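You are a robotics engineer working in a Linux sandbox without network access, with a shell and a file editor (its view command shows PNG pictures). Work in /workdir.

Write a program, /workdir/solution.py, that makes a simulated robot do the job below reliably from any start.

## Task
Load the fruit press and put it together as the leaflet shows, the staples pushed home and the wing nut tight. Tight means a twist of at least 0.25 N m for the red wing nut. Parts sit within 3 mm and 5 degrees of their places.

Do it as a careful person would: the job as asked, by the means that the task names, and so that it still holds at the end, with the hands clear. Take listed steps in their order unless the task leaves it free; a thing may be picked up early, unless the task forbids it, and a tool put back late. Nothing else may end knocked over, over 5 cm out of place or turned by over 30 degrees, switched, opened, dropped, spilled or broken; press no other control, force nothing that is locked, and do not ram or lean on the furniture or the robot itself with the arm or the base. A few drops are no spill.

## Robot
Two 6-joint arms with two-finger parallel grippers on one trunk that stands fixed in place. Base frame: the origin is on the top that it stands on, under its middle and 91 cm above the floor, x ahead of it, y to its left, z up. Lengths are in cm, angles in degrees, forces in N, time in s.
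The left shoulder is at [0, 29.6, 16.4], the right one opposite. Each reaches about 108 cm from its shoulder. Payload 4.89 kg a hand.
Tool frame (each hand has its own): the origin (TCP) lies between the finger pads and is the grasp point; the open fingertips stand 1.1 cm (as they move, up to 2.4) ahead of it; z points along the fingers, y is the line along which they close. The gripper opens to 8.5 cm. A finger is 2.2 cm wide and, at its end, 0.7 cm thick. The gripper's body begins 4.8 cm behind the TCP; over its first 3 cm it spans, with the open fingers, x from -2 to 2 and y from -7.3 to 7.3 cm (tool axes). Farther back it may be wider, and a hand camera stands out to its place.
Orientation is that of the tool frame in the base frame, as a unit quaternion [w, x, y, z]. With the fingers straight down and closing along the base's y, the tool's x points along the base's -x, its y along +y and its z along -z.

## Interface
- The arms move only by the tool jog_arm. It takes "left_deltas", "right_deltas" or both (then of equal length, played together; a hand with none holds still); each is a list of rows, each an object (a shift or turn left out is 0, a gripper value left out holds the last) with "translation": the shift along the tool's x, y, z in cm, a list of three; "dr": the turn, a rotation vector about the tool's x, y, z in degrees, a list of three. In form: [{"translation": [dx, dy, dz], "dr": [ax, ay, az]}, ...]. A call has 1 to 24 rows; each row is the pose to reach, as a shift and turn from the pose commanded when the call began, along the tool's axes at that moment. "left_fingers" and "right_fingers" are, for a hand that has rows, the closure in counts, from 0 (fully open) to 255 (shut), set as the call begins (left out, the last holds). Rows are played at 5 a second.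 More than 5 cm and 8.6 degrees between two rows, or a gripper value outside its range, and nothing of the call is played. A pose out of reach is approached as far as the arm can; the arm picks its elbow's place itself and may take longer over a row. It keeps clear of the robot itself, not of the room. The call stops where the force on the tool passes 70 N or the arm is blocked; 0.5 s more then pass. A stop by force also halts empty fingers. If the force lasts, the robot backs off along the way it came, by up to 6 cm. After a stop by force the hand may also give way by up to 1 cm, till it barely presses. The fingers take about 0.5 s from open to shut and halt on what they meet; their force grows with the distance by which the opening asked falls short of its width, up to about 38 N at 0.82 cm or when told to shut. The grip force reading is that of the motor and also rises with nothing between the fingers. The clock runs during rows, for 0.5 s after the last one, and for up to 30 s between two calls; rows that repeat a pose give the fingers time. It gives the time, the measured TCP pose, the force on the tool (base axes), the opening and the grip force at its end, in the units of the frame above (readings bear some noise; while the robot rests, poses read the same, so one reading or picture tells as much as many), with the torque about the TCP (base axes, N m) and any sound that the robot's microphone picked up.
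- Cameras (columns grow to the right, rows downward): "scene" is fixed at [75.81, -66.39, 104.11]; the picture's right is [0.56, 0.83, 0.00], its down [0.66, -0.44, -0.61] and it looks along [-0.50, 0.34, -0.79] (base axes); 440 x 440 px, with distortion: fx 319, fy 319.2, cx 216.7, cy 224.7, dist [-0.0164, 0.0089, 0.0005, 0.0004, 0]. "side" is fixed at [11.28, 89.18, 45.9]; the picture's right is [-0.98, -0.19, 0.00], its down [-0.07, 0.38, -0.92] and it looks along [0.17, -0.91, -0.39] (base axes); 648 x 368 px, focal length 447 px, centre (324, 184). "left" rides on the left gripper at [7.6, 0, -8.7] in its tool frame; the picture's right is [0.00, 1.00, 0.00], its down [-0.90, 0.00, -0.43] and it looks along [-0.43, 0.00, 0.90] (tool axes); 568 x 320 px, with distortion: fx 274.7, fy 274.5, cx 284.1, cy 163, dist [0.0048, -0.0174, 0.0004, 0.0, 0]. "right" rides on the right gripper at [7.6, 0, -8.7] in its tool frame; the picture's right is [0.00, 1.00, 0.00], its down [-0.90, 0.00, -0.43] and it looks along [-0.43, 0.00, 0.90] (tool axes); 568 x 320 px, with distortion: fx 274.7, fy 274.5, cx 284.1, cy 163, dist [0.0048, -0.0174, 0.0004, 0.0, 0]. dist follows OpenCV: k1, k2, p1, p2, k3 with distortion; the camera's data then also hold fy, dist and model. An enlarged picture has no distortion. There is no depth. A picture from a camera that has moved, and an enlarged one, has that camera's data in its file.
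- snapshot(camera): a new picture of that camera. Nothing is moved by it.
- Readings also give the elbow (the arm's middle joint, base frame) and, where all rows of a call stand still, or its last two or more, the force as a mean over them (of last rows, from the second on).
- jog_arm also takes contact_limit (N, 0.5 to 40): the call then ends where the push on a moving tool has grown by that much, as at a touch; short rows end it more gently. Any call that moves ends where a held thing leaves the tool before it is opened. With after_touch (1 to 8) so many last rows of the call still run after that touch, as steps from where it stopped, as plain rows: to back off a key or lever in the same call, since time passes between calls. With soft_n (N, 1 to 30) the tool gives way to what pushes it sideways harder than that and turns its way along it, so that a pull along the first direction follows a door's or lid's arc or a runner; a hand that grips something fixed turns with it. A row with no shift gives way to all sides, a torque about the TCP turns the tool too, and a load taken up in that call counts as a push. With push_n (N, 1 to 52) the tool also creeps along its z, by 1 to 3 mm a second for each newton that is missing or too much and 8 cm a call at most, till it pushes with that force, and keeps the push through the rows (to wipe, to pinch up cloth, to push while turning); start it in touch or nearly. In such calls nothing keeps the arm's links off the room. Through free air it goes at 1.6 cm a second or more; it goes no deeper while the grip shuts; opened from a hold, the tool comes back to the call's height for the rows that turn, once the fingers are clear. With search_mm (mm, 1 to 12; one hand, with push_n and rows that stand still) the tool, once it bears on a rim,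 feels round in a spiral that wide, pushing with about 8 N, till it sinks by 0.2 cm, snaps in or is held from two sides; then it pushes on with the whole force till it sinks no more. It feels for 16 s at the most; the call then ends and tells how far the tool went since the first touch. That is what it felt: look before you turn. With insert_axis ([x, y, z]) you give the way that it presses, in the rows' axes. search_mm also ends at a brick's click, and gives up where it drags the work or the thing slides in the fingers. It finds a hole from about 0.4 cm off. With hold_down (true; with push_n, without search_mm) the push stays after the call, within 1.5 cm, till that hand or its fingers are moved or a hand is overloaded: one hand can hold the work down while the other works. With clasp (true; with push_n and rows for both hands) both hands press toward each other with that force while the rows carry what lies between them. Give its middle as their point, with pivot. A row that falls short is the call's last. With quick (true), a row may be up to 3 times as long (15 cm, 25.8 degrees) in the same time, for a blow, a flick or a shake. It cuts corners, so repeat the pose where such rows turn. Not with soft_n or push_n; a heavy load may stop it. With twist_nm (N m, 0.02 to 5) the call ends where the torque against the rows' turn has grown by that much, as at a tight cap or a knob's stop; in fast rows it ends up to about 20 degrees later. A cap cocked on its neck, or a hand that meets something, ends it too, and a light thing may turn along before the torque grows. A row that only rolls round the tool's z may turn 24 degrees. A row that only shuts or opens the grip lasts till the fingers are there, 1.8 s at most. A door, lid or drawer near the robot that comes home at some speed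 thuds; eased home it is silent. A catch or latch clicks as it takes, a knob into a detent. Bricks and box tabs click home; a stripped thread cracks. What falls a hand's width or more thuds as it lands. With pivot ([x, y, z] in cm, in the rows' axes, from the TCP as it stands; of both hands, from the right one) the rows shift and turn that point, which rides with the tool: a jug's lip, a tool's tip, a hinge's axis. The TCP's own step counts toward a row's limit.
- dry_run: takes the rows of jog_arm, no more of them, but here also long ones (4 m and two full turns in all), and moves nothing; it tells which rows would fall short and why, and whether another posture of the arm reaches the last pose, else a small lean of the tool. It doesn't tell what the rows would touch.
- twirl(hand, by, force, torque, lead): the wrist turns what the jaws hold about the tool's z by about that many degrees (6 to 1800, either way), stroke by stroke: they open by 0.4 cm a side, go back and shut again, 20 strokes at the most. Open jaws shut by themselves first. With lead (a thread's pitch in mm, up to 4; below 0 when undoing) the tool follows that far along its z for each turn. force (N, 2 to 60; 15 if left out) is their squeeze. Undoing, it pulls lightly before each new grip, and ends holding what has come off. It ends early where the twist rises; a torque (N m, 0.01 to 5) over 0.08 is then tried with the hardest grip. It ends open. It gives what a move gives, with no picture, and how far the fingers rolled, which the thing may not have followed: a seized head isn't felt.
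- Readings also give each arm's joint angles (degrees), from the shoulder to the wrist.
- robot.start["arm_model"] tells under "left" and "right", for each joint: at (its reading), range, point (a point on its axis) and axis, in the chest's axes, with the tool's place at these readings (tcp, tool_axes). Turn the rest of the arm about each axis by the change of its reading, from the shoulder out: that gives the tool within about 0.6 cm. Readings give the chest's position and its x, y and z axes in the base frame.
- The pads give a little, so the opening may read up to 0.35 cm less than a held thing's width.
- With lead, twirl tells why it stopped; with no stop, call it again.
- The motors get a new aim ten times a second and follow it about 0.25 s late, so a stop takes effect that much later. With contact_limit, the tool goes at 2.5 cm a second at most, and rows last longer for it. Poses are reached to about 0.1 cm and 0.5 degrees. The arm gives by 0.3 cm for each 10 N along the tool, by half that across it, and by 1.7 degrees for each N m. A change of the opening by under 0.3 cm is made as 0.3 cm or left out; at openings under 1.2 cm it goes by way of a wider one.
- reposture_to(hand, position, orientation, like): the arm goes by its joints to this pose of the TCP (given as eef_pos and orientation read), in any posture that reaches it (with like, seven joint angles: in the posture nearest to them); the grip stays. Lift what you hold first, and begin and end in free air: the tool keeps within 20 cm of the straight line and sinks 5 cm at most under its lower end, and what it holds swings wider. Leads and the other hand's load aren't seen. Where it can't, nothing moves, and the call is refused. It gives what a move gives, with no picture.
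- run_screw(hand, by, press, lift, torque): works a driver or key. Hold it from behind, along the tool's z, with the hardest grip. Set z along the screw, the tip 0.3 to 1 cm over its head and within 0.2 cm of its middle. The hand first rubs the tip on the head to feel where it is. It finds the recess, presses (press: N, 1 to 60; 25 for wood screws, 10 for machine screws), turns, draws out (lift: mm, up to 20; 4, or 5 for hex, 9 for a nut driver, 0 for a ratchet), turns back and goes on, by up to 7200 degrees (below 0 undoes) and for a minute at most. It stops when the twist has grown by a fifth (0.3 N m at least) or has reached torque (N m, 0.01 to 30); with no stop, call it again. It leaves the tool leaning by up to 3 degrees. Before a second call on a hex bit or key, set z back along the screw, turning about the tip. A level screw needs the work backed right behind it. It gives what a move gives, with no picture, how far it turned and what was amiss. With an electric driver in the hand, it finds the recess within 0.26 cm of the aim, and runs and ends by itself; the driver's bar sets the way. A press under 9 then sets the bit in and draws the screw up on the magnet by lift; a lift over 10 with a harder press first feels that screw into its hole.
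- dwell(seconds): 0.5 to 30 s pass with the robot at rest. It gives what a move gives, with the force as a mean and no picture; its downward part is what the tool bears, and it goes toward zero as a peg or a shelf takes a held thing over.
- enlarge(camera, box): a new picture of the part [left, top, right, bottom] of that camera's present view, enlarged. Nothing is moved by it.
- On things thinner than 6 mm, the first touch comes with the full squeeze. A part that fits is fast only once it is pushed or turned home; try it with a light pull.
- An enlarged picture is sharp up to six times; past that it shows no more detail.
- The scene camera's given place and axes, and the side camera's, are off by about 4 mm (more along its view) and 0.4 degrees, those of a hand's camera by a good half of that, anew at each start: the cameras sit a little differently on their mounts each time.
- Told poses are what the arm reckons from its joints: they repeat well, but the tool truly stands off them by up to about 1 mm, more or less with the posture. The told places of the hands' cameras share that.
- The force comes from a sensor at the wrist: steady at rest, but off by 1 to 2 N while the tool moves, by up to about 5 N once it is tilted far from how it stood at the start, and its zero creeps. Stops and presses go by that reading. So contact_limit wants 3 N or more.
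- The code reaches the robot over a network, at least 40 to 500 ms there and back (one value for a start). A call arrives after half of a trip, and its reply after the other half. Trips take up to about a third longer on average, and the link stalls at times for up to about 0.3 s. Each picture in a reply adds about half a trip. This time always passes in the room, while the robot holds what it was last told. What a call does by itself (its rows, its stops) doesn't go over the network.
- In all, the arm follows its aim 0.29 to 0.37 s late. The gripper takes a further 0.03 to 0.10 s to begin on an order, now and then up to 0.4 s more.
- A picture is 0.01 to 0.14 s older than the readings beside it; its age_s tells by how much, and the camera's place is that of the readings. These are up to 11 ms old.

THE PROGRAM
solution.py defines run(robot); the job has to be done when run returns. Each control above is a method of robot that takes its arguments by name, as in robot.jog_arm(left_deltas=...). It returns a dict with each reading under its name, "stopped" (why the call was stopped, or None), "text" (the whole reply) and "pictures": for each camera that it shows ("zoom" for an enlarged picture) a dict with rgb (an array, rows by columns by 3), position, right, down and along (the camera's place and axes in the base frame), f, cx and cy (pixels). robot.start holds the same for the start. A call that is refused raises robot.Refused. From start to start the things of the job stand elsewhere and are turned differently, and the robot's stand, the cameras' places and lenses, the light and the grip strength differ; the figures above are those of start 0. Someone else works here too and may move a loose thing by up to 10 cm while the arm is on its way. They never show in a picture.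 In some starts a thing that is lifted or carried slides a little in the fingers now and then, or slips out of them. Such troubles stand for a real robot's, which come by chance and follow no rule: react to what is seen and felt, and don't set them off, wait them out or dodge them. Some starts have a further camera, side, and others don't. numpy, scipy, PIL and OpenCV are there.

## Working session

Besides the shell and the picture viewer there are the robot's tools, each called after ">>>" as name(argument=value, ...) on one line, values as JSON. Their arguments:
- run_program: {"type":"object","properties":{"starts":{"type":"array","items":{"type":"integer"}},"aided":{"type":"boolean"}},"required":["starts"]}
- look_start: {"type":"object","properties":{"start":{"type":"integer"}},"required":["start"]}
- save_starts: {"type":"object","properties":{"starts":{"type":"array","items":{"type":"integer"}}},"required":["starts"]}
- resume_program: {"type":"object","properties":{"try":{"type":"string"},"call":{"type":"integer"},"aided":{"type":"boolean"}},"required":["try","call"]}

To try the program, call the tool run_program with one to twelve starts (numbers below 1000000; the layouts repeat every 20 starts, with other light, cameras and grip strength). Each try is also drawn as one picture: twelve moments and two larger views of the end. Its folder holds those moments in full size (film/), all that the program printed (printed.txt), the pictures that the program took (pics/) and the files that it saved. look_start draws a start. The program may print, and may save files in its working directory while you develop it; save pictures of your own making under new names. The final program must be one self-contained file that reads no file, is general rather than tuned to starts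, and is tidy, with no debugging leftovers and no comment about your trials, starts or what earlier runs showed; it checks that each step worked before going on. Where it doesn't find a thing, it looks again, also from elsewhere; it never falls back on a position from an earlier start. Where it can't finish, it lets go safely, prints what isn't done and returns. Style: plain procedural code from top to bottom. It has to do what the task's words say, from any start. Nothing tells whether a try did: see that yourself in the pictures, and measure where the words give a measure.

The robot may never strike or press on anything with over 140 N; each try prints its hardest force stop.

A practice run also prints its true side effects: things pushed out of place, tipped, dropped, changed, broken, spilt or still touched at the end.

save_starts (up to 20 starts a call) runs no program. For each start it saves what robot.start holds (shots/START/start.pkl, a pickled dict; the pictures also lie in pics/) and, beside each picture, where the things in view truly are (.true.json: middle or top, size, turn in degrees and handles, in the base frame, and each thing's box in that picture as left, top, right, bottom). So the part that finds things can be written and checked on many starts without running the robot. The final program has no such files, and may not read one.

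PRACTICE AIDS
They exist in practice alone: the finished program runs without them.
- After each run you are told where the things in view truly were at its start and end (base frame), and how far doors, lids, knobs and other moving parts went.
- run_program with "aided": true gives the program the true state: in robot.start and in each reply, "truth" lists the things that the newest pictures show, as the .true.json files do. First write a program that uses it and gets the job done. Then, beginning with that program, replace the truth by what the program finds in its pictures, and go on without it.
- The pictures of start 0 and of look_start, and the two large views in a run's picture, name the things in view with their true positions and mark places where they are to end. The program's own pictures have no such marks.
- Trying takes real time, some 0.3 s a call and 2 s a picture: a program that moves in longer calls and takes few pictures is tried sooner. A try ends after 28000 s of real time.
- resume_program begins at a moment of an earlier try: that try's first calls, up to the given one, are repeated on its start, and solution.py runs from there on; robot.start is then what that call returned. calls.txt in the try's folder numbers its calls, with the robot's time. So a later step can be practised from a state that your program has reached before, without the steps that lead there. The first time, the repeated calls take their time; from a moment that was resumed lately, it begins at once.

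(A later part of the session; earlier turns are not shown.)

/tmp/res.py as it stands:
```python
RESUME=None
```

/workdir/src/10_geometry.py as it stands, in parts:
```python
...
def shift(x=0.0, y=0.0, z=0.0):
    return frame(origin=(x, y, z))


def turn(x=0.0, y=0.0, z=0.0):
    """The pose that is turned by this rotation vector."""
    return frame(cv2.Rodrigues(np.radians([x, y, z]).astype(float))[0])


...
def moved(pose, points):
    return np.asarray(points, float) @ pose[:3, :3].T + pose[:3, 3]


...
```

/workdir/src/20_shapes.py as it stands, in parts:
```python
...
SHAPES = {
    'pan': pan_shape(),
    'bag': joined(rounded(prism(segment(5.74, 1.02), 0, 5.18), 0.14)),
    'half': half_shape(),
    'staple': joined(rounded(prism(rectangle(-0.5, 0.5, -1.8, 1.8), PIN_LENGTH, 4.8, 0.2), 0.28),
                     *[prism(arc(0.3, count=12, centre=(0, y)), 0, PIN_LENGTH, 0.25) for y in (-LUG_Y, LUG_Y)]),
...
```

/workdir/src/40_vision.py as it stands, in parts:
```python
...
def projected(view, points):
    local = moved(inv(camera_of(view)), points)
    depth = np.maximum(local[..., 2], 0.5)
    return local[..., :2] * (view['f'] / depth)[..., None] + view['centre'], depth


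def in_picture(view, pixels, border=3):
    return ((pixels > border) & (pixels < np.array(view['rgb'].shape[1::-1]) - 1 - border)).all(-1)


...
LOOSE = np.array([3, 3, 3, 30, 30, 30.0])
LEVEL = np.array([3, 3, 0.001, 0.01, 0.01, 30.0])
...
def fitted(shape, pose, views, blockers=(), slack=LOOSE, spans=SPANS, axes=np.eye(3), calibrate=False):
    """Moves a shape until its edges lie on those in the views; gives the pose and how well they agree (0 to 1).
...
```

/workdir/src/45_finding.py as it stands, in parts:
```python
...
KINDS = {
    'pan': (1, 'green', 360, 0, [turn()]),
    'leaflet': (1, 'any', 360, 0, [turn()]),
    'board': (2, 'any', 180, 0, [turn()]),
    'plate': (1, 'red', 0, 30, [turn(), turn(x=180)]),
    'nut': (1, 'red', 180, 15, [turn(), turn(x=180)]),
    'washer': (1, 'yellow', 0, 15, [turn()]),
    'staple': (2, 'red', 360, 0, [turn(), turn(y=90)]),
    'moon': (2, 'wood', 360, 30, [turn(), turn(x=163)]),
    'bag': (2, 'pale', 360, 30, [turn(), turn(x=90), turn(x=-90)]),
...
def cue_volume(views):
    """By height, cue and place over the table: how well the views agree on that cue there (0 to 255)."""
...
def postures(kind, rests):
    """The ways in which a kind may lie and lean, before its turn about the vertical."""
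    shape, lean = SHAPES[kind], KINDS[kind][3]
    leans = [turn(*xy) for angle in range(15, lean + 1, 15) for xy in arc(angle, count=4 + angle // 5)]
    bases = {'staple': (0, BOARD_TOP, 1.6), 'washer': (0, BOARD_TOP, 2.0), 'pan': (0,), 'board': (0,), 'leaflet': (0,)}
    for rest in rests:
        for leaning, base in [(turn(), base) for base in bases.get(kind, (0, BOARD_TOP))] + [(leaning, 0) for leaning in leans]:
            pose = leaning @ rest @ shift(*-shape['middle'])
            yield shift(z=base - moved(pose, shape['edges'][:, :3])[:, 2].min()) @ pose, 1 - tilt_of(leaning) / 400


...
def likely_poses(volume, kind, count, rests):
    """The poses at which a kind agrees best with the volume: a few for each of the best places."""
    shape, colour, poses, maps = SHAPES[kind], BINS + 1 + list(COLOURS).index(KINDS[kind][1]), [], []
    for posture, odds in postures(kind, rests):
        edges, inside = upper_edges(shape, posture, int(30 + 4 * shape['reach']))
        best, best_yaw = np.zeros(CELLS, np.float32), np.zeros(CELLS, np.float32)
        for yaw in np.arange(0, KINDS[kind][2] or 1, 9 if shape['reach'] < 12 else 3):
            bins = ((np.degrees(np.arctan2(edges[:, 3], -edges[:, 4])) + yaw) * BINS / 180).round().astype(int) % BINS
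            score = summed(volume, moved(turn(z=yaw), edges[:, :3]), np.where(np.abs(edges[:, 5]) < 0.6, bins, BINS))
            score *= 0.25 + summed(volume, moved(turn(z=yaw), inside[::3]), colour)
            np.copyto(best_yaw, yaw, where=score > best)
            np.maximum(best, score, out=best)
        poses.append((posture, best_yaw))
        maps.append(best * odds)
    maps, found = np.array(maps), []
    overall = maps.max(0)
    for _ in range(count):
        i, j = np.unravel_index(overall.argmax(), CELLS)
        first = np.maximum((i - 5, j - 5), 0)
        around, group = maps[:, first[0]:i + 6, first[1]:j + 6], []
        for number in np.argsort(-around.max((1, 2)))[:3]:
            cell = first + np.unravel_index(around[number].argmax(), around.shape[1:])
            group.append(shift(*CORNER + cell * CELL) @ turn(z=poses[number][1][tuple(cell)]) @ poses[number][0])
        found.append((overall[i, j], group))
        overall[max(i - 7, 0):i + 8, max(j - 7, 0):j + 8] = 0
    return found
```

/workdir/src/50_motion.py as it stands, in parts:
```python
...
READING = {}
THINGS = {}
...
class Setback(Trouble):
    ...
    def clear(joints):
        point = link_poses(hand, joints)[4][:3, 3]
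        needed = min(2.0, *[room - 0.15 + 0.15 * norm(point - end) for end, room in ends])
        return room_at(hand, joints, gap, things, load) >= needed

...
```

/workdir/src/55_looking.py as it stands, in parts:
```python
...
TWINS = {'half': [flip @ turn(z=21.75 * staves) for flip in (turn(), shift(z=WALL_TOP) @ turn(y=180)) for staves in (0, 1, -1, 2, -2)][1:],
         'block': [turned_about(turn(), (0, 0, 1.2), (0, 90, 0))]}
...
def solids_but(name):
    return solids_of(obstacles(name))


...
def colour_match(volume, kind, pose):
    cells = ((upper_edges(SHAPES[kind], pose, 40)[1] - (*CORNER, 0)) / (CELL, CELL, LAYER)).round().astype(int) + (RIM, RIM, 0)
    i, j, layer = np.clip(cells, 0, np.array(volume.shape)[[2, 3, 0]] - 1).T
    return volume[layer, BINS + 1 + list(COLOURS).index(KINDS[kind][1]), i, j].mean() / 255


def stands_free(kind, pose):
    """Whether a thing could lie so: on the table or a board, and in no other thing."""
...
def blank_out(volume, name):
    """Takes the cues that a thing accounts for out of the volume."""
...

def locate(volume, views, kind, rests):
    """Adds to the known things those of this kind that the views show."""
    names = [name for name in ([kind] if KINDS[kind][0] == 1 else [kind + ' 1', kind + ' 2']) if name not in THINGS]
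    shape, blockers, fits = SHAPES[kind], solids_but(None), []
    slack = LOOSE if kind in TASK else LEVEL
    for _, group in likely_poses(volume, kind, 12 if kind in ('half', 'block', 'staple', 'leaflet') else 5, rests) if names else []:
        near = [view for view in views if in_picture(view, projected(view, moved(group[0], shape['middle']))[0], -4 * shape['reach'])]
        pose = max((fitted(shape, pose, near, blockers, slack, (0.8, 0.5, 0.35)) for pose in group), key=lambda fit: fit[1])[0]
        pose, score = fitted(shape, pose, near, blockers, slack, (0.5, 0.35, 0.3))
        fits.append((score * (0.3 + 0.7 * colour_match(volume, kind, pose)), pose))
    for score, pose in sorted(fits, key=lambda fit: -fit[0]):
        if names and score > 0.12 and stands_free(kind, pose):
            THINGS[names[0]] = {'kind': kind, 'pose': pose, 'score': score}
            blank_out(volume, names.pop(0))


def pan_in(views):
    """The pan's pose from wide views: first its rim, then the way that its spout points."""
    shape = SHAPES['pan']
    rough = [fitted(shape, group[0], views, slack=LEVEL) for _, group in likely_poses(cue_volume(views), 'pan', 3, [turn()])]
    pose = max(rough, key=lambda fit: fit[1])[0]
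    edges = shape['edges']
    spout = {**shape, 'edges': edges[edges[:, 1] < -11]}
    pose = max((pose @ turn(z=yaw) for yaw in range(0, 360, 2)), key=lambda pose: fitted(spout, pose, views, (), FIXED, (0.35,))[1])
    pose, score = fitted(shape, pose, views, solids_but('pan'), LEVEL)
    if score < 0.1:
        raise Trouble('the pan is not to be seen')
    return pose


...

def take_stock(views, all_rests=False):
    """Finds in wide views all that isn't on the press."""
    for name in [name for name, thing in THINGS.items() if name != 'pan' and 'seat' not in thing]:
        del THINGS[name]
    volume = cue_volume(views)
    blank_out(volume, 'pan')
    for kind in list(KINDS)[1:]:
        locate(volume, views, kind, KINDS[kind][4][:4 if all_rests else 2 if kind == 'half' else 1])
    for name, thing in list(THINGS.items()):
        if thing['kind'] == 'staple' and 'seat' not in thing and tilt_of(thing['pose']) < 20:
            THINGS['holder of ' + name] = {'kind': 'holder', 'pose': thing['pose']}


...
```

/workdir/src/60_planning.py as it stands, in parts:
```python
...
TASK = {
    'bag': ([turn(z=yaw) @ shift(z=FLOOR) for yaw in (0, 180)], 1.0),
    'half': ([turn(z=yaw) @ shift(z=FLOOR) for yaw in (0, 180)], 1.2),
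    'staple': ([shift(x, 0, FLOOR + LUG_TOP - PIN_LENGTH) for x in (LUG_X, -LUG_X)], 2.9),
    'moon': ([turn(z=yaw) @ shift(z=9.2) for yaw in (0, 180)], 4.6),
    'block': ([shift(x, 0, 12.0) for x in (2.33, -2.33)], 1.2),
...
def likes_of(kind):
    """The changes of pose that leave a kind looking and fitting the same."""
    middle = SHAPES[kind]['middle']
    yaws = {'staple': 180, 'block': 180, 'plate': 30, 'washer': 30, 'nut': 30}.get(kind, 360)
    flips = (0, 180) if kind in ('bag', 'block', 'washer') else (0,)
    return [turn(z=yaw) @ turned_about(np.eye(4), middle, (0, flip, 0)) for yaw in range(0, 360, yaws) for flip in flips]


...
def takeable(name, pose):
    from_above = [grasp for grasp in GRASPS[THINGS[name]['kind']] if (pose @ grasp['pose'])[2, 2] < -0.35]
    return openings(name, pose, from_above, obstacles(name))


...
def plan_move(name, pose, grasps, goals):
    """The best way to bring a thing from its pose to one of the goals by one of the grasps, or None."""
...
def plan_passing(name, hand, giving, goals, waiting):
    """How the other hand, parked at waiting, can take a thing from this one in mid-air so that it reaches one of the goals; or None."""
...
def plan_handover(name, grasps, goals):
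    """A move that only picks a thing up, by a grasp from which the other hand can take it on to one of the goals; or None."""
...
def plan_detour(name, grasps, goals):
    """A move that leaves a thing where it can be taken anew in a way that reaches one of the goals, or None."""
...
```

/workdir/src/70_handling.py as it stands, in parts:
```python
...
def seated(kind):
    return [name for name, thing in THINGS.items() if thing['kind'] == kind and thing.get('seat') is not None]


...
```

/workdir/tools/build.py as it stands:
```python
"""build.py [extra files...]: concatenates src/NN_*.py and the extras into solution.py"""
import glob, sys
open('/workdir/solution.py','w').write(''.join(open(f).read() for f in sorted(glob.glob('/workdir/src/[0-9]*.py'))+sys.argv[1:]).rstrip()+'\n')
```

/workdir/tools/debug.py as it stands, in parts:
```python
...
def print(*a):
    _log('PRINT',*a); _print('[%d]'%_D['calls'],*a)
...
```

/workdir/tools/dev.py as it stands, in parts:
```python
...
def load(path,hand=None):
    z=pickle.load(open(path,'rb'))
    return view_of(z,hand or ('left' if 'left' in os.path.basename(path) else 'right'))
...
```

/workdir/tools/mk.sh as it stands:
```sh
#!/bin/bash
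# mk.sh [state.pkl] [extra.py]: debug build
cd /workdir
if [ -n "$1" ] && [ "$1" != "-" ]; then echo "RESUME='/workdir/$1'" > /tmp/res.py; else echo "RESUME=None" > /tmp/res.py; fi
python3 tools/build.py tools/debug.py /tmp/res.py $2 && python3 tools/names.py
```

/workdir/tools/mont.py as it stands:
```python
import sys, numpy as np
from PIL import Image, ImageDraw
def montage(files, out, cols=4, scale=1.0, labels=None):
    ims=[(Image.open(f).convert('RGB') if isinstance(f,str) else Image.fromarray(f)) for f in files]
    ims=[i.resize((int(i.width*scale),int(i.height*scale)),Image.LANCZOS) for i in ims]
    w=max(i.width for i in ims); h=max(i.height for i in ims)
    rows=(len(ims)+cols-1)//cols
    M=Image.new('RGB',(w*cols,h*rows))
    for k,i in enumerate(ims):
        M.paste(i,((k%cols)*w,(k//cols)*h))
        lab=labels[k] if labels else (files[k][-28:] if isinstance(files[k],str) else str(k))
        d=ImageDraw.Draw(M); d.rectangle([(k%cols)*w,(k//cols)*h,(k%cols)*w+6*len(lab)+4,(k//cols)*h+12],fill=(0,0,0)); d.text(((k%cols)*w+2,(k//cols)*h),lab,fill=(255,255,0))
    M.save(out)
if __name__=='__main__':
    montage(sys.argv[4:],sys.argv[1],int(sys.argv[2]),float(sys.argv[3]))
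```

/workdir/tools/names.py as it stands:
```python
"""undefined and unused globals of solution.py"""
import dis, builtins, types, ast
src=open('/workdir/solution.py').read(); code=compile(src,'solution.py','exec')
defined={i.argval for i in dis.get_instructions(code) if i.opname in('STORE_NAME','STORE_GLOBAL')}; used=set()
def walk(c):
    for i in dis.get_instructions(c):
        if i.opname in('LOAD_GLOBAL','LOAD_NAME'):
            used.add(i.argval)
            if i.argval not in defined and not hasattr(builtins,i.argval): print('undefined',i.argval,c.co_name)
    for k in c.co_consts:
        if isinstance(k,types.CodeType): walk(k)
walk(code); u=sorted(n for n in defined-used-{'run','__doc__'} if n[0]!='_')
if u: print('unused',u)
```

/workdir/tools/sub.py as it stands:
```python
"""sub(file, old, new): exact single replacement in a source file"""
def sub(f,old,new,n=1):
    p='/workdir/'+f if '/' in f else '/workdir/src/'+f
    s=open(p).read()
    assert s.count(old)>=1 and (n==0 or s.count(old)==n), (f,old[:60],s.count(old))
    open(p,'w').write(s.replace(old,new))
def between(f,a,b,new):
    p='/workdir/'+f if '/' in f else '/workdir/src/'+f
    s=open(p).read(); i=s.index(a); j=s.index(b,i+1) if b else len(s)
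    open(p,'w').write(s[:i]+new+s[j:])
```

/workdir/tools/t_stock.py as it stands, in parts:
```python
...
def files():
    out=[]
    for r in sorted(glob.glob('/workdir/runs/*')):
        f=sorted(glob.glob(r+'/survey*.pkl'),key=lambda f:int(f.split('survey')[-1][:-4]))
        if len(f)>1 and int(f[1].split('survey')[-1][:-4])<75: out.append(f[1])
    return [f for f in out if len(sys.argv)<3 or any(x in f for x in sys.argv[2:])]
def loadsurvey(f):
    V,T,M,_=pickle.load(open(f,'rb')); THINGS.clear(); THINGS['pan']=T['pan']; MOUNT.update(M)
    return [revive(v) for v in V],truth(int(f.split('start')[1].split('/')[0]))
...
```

View /workdir/v/a.png

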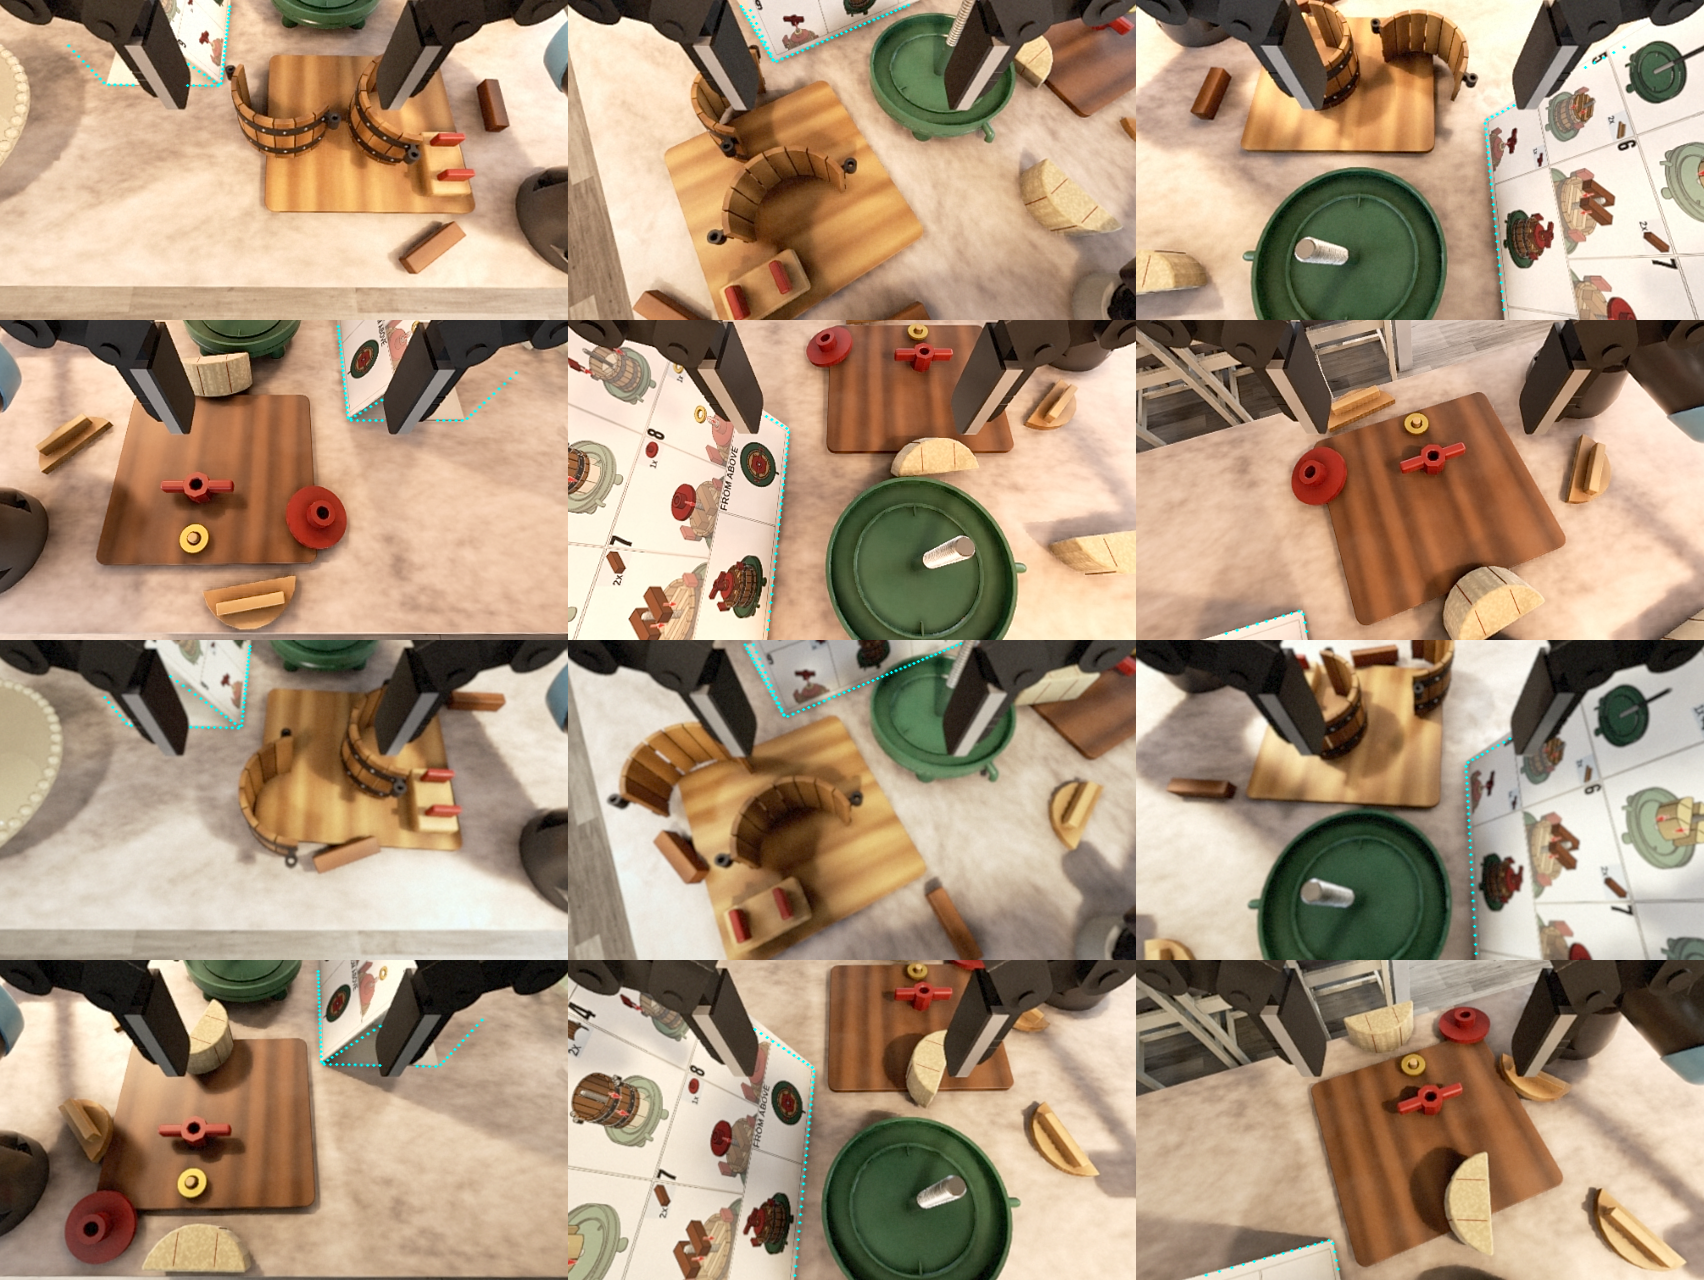

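```bash
cd /workdir; cat > /tmp/a.py <<'E'
exec(open('/workdir/tools/t_stock.py').read().split("if __name__")[0])
sys.argv=['x','y']
def one(f):
    V,T=loadsurvey(f); t0=time.time()
    t=[t for t in T if t['kind']=='leaflet'][0]
    x,y=THINGS['pan']['pose'][:2,3]
    starts=[shift(x+a,y+b)@turn(z=-90) for a in range(20,41,3) for b in (-8,-4,0,4,8)]
    fits=[fitted(SHAPES['leaflet'],p,V,solids_but(None),LEVEL,(2.5,2,1.5,1,0.7,0.5)) for p in starts]
    fits=[fitted(SHAPES['leaflet'],p,V,solids_but(None),LEVEL,(0.7,0.5,0.4)) for p,s in fits]
    E=[(round(s,2),np.round(moved(p,SHAPES['leaflet']['middle'])-t['centre'],1)[:2].tolist()) for p,s in fits]
    good=[e for e in E if norm(e[1])<0.7]; bad=[e for e in E if norm(e[1])>=0.7]
    return '%s %.0fs good %d %s bad %s'%(f.split('/')[-2],time.time()-t0,len(good),good and max(good),max(bad))
with Pool(2) as p: print('\n'.join(p.map(one,files(),1)))
E
python3 /tmp/a.py
```

```text
008_start0 5s good 2 (np.float64(0.3), [0.2, -0.2]) bad (np.float64(0.28), [0.2, -0.8])
009_start21 4s good 2 (np.float64(0.33), [0.3, -0.0]) bad (np.float64(0.2), [0.1, -2.7])
009_start22 4s good 5 (np.float64(0.27), [0.2, 0.1]) bad (np.float64(0.2), [0.4, -9.8])
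009_start32 4s good 4 (np.float64(0.37), [0.1, -0.0]) bad (np.float64(0.23), [0.2, -6.3])
010_start20 4s good 2 (np.float64(0.31), [0.2, -0.1]) bad (np.float64(0.22), [0.3, -1.3])
010_start23 4s good 2 (np.float64(0.42), [0.2, -0.1]) bad (np.float64(0.29), [0.2, -7.2])
010_start26 5s good 4 (np.float64(0.25), [0.0, 0.3]) bad (np.float64(0.18), [0.2, -10.2])
010_start31 4s good 2 (np.float64(0.41), [0.2, -0.1]) bad (np.float64(0.3), [0.3, -2.9])
011_start20 5s good 2 (np.float64(0.31), [0.1, -0.1]) bad (np.float64(0.22), [0.3, -1.3])
011_start24 5s good 2 (np.float64(0.27), [0.4, 0.1]) bad (np.float64(0.23), [8.9, -0.1])
011_start26 5s good 4 (np.float64(0.27), [-0.0, 0.3]) bad (np.float64(0.18), [0.4, -6.0])
011_start31 4s good 2 (np.float64(0.4), [0.2, -0.0]) bad (np.float64(0.29), [0.3, -2.9])
011_start37 5s good 2 (np.float64(0.27), [0.2, -0.2]) bad (np.float64(0.2), [0.4, -3.9])
011_start39 5s good 3 (np.float64(0.32), [-0.3, -0.1]) bad (np.float64(0.24), [0.4, -0.6])
```

```bash
cd /workdir; grep -n "slipped" runs/*/log.txt | cut -c1-200
```

```text
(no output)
```

```bash
cd /workdir; for r in 010_start20 011_start20; do echo == $r; grep -nE "STOP|PRINT" runs/$r/log.txt | grep -v "grown\|touch" | cut -c1-220 | head -20; done; for r in runs/01[01]_*; do echo $r $(grep -c "leaves\|left the" $r/log.txt); done
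```

```text
== 010_start20
57:[124 292s] STOP right stopped in row 9 (right hand): the force on the tool changed by as muc F [-0.3, 0.8, -1.6] T [-0.16, -0.03, 0.02] gap 4.55
83:[190 415s] PRINT the half 2 has turned too far in the fingers
85:[197 430s] STOP left stopped in row 7 (left hand): the force on the tool changed by as much F [0.7, 0.3, -0.6] T [-0.05, 0.06, 0.0] gap 0.73
111:[275 590s] PRINT    push 10 z 0.03 [-1.2 -0.3  8.8] None
113:[277 592s] PRINT    push 18 z 0.02 [-1.3  1.  17.5] None
115:[279 595s] PRINT    push 28 z -0.13 [-2.6  2.3 26.1] None
117:[281 598s] PRINT    push 40 z -0.84 [-3.2  3.8 38.9] None
121:[288 603s] PRINT the staple 1 does not sit well
130:[323 680s] STOP right stopped in row 4 (right hand): the force on the tool changed by as muc F [1.3, 0.3, 1.4] T [-0.11, 0.14, 0.13] gap 3.6
134:[325 682s] STOP right stopped in row 6 (right hand): it sank and bears again, or is held fro F [0.7, 0.4, 1.1] T [-0.03, 0.09, 0.08] gap 3.6
159:[325 687s] PRINT    push search z 2.24 [0.7 0.4 1.1] None
161:[327 690s] PRINT    push 10 z 2.24 [ 0.8 -1.6  9.8] None
163:[329 693s] PRINT    push 18 z 2.20 [ 0.8 -6.8 16.8] None
165:[331 696s] PRINT    push 28 z 1.26 [ 1.4  1.3 14.1] None
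167:[333 698s] PRINT    push 40 z 1.09 [ -1.7 -22.5  32.1] None
171:[340 704s] PRINT the staple 1 does not sit well
177:[349 747s] PRINT no clear way for the left arm
183:[354 775s] PRINT no clear way for the left arm
189:[360 805s] PRINT no clear way for the left arm
195:[368 837s] PRINT no clear way for the left arm
== 011_start20
68:[153 333s] STOP left  the held thing left the tool; the commanded  F [-0.9, 0.9, 0.7] T [-0.17, -0.14, -0.03] gap 0.0
70:[153 336s] PRINT the left arm fell short
104:[228 506s] PRINT the half 1 does not sit well
121:[270 592s] PRINT the half 1 does not sit well
138:[313 680s] PRINT the half 1 does not sit well
139:[313 680s] PRINT left undone from the half on
runs/010_start20 2
runs/010_start23 0
runs/010_start26 0
runs/010_start31 0
runs/011_start20 1
runs/011_start24 0
runs/011_start26 0
runs/011_start31 0
runs/011_start37 0
runs/011_start39 0
```

```bash
cd /workdir; grep -n -B8 -A3 "left the" runs/010_start20/log.txt runs/011_start20/log.txt | grep -v stock | sed -E 's/ +/ /g; s/runs\/0//; s/log.txt//' | cut -c1-210; sed -n 148,155p runs/011_start20/calls.txt | cut -c1-300
```

```text
10_start20/-274-[563 1232s] examine washer 2 0.29 [39.19 -1.78 16.39] yaw 23.5 tilt 36.1 | err [ 0.49 -0.88 2.29] true yaw -53 tilt 6
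10_start20/-275-[563 1232s] detour washer None
10_start20/-276-[563 1232s] PRINT there is no way to take the washer
10_start20/-277-[563 1232s] === state nut
10_start20/-278-[568 1244s] examine nut 2 0.78 [ 34.02 -35.19 2.69] yaw 0.8 tilt 0.1 | err [ 0.02 0.01 -0.01] true yaw 1 tilt 0
10_start20/-279-[568 1244s] take nut right 60 tip [0. 0. 0.8] tilt 0 open 5.1
10_start20/-280-[570 1246s] agreement 0.72
10_start20/-281-[576 1258s] held nut 1 0.68 gap 3.33 slip [-0.1 0.04 0.07] [ 0.19 0.08 -0.01] [ 34.06 -35.21 12.46] yaw 0.9 tilt 0.3 | err [ 0.06 -0.01 -0.04] true yaw 1 tilt 0
10_start20/:282:[577 1258s] STOP right stopped in row 8 (right hand): the held thing left the tool; the comma F [-0.6, 0.3, -0.3] T [-0.04, -0.11, -0.01] gap 0.0
10_start20/-283-[577 1261s] travel failed [ 18.5 -7.9 115.6 107.3 90.7 96.5] [ 37.01 3.9 100.43 104.37 90.2 148.24] [-2.47 15.72 2.55] time: 1261.0 left_eef_pos: [34.64, 64.76, 38.88] left_orientation: [-0.001,
10_start20/:284:[577 1261s] PRINT the right arm fell short (stopped in row 8 (right hand): the held thing left the tool; the commanded pose is now the measured one)
10_start20/-285-[577 1261s] === state nut
10_start20/-286-[581 1268s] PRINT the nut is not where it was seen
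10_start20/-287-[581 1268s] PRINT the press is put together
--
11_start20/-60-[132 296s] seat bag 2 0.71 off 0.01 -0.00 0.3 [-0.01 -0.01 4.01] [41.94 -0.7 6.59] yaw -88.4 tilt 0.3 | err [-0.06 0. -0.01] true yaw -89 tilt 0
11_start20/-61-[136 301s] pan [37.32 -0.86 9.5 ] yaw -88.1 tilt 0.0 | err [-0.08 -0.06 -0. ] true yaw -88 tilt 0 right [-0.03 -0. 0.01] left [ 0.03 0. -0. ]
11_start20/-62-[138 301s] seat bag 2 0.77 off 0.02 -0.00 0.4 [ 0.02 -0. 4. ] [41.95 -0.73 6.59] yaw -88.4 tilt 0.3 | err [-0.05 -0.03 -0.01] true yaw -89 tilt 0
11_start20/-63-[138 301s] === state half 1
11_start20/-64-[143 314s] examine half 1 2 0.71 [48.02 35.03 5.39] yaw -88.1 tilt 0.3 | err [ 0.02 0.03 -0.11] true yaw -88 tilt 0
11_start20/-65-[143 314s] take half 1 left 60 tip [-1.86 6.26 6.45] tilt 30 open 2.6
11_start20/-66-[149 328s] held half 1 1 0.69 gap 0.82 slip [ 0.05 0.04 -0.06] [-0.59 -0.53 0.04] [48.02 34.99 5.42] yaw -87.9 tilt 0.5 | err [ 0.02 -0.01 -0.08] true yaw -87 tilt 1
11_start20/-67-[152 333s] held half 1 1 0.71 gap 0.82 slip [ 0.04 0.05 -0.07] [-0.63 -0.81 0. ] [48.04 35.03 15.29] yaw -87.9 tilt 1.1 | err [ 0.04 0.03 -0.11] true yaw -87 tilt 1
11_start20/:68:[153 333s] STOP left the held thing left the tool; the commanded F [-0.9, 0.9, 0.7] T [-0.17, -0.14, -0.03] gap 0.0
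11_start20/-69-[153 336s] travel failed [ 9. -1.5 92.5 84.1 113.3 94.4] [ 34.53 -13.18 118.49 127.23 70.21 -38.96] [-18.63 -32.93 -4.96] time: 335.5 left_eef_pos: [50.2, 31.13, 34.99] left_orientation: [0.122, 
11_start20/-70-[153 336s] PRINT the left arm fell short
148 327.9 s jog_arm
149 328.1 s snapshot
150 330.8 s jog_arm
151 332.6 s jog_arm
152 332.8 s snapshot
153 335.5 s jog_arm
154 340.6 s jog_arm
155 342.9 s jog_arm
```

```bash
cd /workdir; cat > /tmp/a.py <<'E'
import glob,re,numpy as np
for f in sorted(glob.glob('/workdir/runs/01[01]_*/log.txt')):
    out=[];prev=None;n=0;takes=0
    for l in open(f):
        if '] take ' in l: prev=None;n=0;takes+=1;t0=float(re.match(r'\[\d+ (\d+)s',l)[1])
        m=re.match(r'\[(\d+) (\d+)s\] held (\w+).*slip \[(.*?)\] \[(.*?)\]',l)
        if m:
            v=np.array((m[4]+' '+m[5]).split(),float)
            if prev is not None and (np.linalg.norm((v-prev)[:3])>0.3 or np.linalg.norm((v-prev)[3:])>4): out.append('%s@%d:%.1f/%.0f'%(m[3][:3],n,np.linalg.norm((v-prev)[:3]),np.linalg.norm((v-prev)[3:])))
            prev=v;n+=1
    print(f.split('/')[-2],takes,' '.join(out))
E
python3 /tmp/a.py
```

```text
010_start20 18 hal@1:0.2/4 sta@1:0.8/18
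010_start23 3 
010_start26 6 
010_start31 11 moo@3:0.2/4
011_start20 6 
011_start24 17 sta@2:0.3/0 sta@1:0.5/18 sta@1:0.2/8 sta@2:0.4/8 blo@2:0.2/8 blo@1:0.7/20 blo@2:0.5/17
011_start26 3 bag@2:0.4/0 hal@13:0.4/1
011_start31 14 sta@2:0.4/0
011_start37 14 
011_start39 8 
```

```bash
cd /workdir; cat > /tmp/e.py <<'E'
exec(open('/workdir/tools/sub.py').read())
sub('45_finding.py',"""    'leaflet': (1, 'any', 360, 0, [turn()]),
""","")
sub('45_finding.py',"'nut': (1, 'red', 180, 15, [turn(), turn(x=180)]),","'nut': (1, 'red', 180, 15, [turn(), turn(x=180), turn(x=90), turn(x=-90)]),")
sub('45_finding.py',"'staple': (2, 'red', 360, 0, [turn(), turn(y=90)]),","'staple': (2, 'red', 360, 0, [turn(), turn(y=90), turn(x=90), turn(x=180)]),")
sub('45_finding.py',"[turn(), turn(x=163)]","[turn(), turn(x=180), turn(x=90)]")
sub('45_finding.py',", 'board': (0,), 'leaflet': (0,)}",", 'board': (0,)}")
between('55_looking.py','def locate(','def pan_in(','''def locate(volume, views, kind, rests, former):
    """Adds to the known things those of this kind that the views show; former are the poses at which they were last seen."""
    names = [name for name in ([kind] if KINDS[kind][0] == 1 else [kind + ' 1', kind + ' 2']) if name not in THINGS]
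    shape, blockers, fits = SHAPES[kind], solids_but(None), []
    slack = LOOSE if kind in TASK else LEVEL
    groups = likely_poses(volume, kind, 12 if kind in ('half', 'block', 'staple') else 6, rests) if names else []
    for group in groups + [[pose] for pose in former]:
        near = [view for view in views if in_picture(view, projected(view, moved(group[0], shape['middle']))[0], -4 * shape['reach'])]
        for spans in ((0.8, 0.5, 0.35), (0.5, 0.35, 0.3)):
            pose, score = max((fitted(shape, pose, near, blockers, slack, spans) for pose in group), key=lambda fit: fit[1])
            group = [pose] + [pose @ twin for twin in TWINS.get(kind, [])]
        fits.append((score * (0.3 + 0.7 * colour_match(volume, kind, pose)), pose))
    for score, pose in sorted(fits, key=lambda fit: -fit[0]):
        if names and score > 0.12 and stands_free(kind, pose):
            THINGS[names[0]] = {'kind': kind, 'pose': pose, 'score': score}
            blank_out(volume, names.pop(0))


def leaflet_in(views):
    """The pose of the leaflet, which stands somewhere behind the press."""
    behind, blockers = shift(*THINGS['pan']['pose'][:3, 3]), solids_but(None)
    fits = [fitted(SHAPES['leaflet'], behind @ shift(x, y) @ turn(z=-90), views, blockers, LEVEL, (2.5, 2, 1.5, 1, 0.7, 0.5, 0.5, 0.4))
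            for x in range(20, 42, 3) for y in range(-12, 13, 2)]
    return max(fits, key=lambda fit: fit[1])[0]


''')
between('55_looking.py','def take_stock(','    for name, thing in list(THINGS.items()):','''def take_stock(views, all_rests=False):
    """Finds in wide views all that isn't on the press."""
    former = [THINGS.pop(name) for name, thing in list(THINGS.items()) if name != 'pan' and 'seat' not in thing]
    THINGS['leaflet'] = {'kind': 'leaflet', 'pose': leaflet_in(views)}
    volume = cue_volume(views)
    blank_out(volume, 'pan')
    blank_out(volume, 'leaflet')
    for kind in list(KINDS)[1:]:
        rests = KINDS[kind][4][:4 if all_rests else 2 if kind == 'half' else 1]
        locate(volume, views, kind, rests, [thing['pose'] for thing in former if thing['kind'] == kind])
''')
sub('55_looking.py',"for _, group in likely_poses(cue_volume","for group in likely_poses(cue_volume")
sub('45_finding.py',"found.append((overall[i, j], group))","found.append(group)")
E
python3 /tmp/e.py; time python3 tools/t_stock.py first
```

```text
multiprocessing.pool.RemoteTraceback: 
"""
Traceback (most recent call last):
  File "/workdir/tools/t_stock.py", line 23, in one
    s=THINGS[n]['score'] if n else 0
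      ~~~~~~~~~^^^^^^^^^
KeyError: 'score'
"""

The above exception was the direct cause of the following exception:

Traceback (most recent call last):
  File "/workdir/tools/t_stock.py", line 29, in <module>
    with Pool(2) as p: print('\n'.join(p.map(one,files(),1)))
                                       ~~~~~^^^^^^^^^^^^^^^
KeyError: 'score'

real	4m22.803s
user	8m34.294s
sys	0m5.292s
```

```bash
cd /workdir; sed -i "s/s=THINGS\[n\]\['score'\] if n else 0/s=THINGS[n].get('score',0) if n else 0/" tools/t_stock.py; time python3 tools/t_stock.py first
```

```text
008_0 40s ba36 ha31 st31 mo41 bl49 pl48 wa43 nu40 le00 B[43, 43] 
009_21 40s ba42 ha33 st44 mo46 bl46 pl53 wa49 nu48 le00 B[50, 48] 
009_22 41s ba35 ha36 st21 mo41 bl38 pl45 wa48 nu40 le00 B[49, 36] 
009_32 40s ba24 ha31 st21 mo39 bl37 pl60 wa56 nu52 le00 B[56, 36] 
010_20 39s ba44 ha27 st23 mo39 bl39 pl55 wa50 nu53 le00 B[50, 47] 
010_23 40s ba43 ha38 st34 mo47 bl56 pl60 wa50 nu55 le00 B[56, 47] 
010_26 38s ba44 ha37 st30 mo30 bl51 pl46 wa45 nu39 le00 B[50, 40] 
010_31 38s ba49 ha33 st35 mo42 bl42 pl50 wa42 nu43 le00 B[50, 39] 
011_20 35s ba45 ha27 st25 mo39 bl42 pl55 wa51 nu51 le00 B[50, 46] 
011_24 37s ba40 ha29 st21 mo34 bl35 pl52 wa53 nu45 le00 B[47, 46] 
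011_26 37s ba44 ha36 st31 mo30 bl50 pl46 wa43 nu39 le00 B[48, 39] 
011_31 37s ba44 ha35 st35 mo41 bl43 pl50 wa40 nu44 le00 B[51, 39] 
011_37 38s ba54 ha32 st29 mo44 bl44 pl50 wa47 nu51 le00 B[53, 46] 
011_39 35s ba53 ha25 st32 mo50 bl36 pl58 wa56 nu52 le00 B[50, 48] 
real	4m30.148s
user	8m47.412s
sys	0m5.600s
```

```bash
cd /workdir; cat > /tmp/a.py <<'E'
exec(open('/workdir/tools/dev.py').read())
seen={}
for f in glob.glob('/workdir/shots/19/pics/*.true.json'):
    for t in json.load(open(f))['things']: seen[(t['name'],tuple(t['centre']))]=t
for k,t in seen.items(): print(k,t.get('yaw'),t.get('tilt'),t.get('size'))
print([k for k in seen.values() if 'half' in k['name']][0].keys())
import pickle
s=pickle.load(open('/workdir/shots/19/start.pkl','rb')); print(s.keys())
E
python3 /tmp/a.py; ls /tmp/*.py
```

```text
('fruit press pan', (34.5, 4.7, 9.5)) -87.0 0 [21.6, 24.1, 19.0]
('press basket half', (49.8, 36.1, 5.2)) 173.0 8 [17.8, 6.8, 8.5]
('basket staple', (25.6, 40.2, 4.0)) -89.0 0 [1.0, 3.6, 4.8]
('apple pulp bag', (45.7, -14.9, 3.8)) 65.0 0 [11.2, 4.7, 5.2]
('half moon board', (14.7, 3.2, 1.4)) 127.0 0 [11.9, 5.1, 2.8]
('pressing block', (35.6, 48.8, 2.4)) 93.0 0 [2.2, 8.6, 2.4]
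('press basket half', (34.7, 35.8, 5.5)) -89.0 0 [17.8, 6.8, 8.5]
('basket staple', (25.5, 45.2, 4.0)) -89.0 0 [1.0, 3.6, 4.8]
('apple pulp bag', (36.0, -17.3, 3.8)) -98.0 0 [11.2, 4.7, 5.2]
('half moon board', (25.6, -16.1, 2.6)) 25.0 0 [11.9, 5.1, 2.8]
('pressing block', (19.0, 35.8, 1.2)) -174.0 0 [2.2, 8.6, 2.4]
('pressure plate', (18.2, -33.9, 2.4)) -21.0 0 [8.6, 8.2, 2.4]
('brass thrust washer', (30.2, -34.0, 2.2)) -98.0 0 [3.6, 3.6, 0.4]
('red wing nut', (31.1, -27.3, 2.7)) -8.0 0 [9.6, 3.6, 3.0]
('fruit press leaflet', (63.5, 3.6, 13.3)) -89.0 0 [42.0, 19.3, 26.5]
('beech press board', (35.6, 35.8, 1.9)) -89.0 0 [27.0, 29.0, 3.8]
dict_keys(['name', 'centre', 'size', 'yaw', 'tilt', 'foot_top_z', 'box'])
dict_keys(['stopped', 'text', 'time', 'left_eef_pos', 'left_orientation', 'left_contact_force', 'left_torque', 'left_finger_gap', 'left_grip_force', 'left_joint angles', 'left_elbow', 'right_eef_pos', 'right_orientation', 'right_contact_force', 'right_torque', 'right_finger_gap', 'right_grip_force', 'right_joint angles', 'right_elbow', 'chest position', 'chest axes', 'pictures', 'arm_model'])
/tmp/a.py
/tmp/b.py
/tmp/e.py
/tmp/e1.py
/tmp/e2.py
/tmp/e3.py
/tmp/e4.py
/tmp/half2.py
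/tmp/measure_run.py
/tmp/only.py
/tmp/p1.py
/tmp/p2.py
/tmp/p3.py
/tmp/p4.py
/tmp/p5.py
/tmp/p6.py
/tmp/p7.py
/tmp/res.py
/tmp/t1.py
/tmp/t2.py
/tmp/t3.py
/tmp/t4.py
/tmp/variant.py
```

```bash
cd /workdir; cat > tools/t_plan.py <<'E'
"""t_plan.py [filter]: plans the whole job from the saved first surveys"""
exec(open('/workdir/tools/t_stock.py').read().split("def one(")[0])
def stock(f):
    c='/tmp/stock_%s.pkl'%f.split('/')[-2]
    if not os.path.exists(c):
        V,T=loadsurvey(f); take_stock(V); pickle.dump(THINGS,open(c,'wb'))
    T=pickle.load(open(c,'rb')); THINGS.clear(); THINGS.update(T); READING.update(tried=[],time=0)
def plan(name):
    kind=THINGS[name]['kind']; t0=time.time()
    taken=[THINGS[o]['seat'] for o in seated(kind)]
    places=[(n,seat@like) for n,seat in enumerate(TASK[kind][0]) if n not in taken for like in likes_of(kind)]
    goals,grasps=[THINGS['pan']['pose']@p for n,p in places],takeable(name,THINGS[name]['pose'])
    move=plan_move(name,THINGS[name]['pose'],grasps,goals); how=''
    if not move:
        d=plan_detour(name,grasps,goals)
        if d: how='DETOUR'; move=plan_move(name,d['goal'],takeable(name,d['goal']),goals)
        else:
            h=plan_handover(name,grasps,goals); how='HANDOVER' if h else 'NONE(%d grasps)'%len(grasps)
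            if h: move=plan_passing(name,h['hand'],h['grasp'],goals,h['parking'])
    i=next(i for i,g in enumerate(goals) if g is move['goal']) if move else 0
    return how,places[i][0],goals[i],time.time()-t0,move
def one(f):
    stock(f); out=[]; tt=0
    for kind in TASK:
        for name in sorted([n for n in THINGS if THINGS[n]['kind']==kind],key=lambda n:-THINGS[n]['score']):
            how,seat,goal,dt,move=plan(name); tt+=dt
            if how: out.append('%s %s %.0fs'%(name,how,dt))
            THINGS[name].update(pose=goal,seat=seat)
    return '%s %.0fs '%(f.split('/')[-2],tt)+' | '.join(out)
if __name__=='__main__':
    with Pool(2) as p: print('\n'.join(p.map(one,files(),1)))
E
time python3 tools/t_plan.py x 008_ 009_ 010_start23 011_
```

```text
008_start0 39s moon 2 DETOUR 14s
009_start21 28s 
009_start22 26s 
009_start32 27s 
010_start23 25s 
011_start20 42s moon 1 DETOUR 18s
011_start24 29s block 1 HANDOVER 7s
011_start26 27s 
011_start31 24s 
011_start37 26s 
011_start39 25s 
real	6m0.410s
user	11m24.303s
sys	0m3.798s
```

```bash
cd /workdir
tools/mk.sh; python3 -c "import solution"
```

```text
(no output)
```

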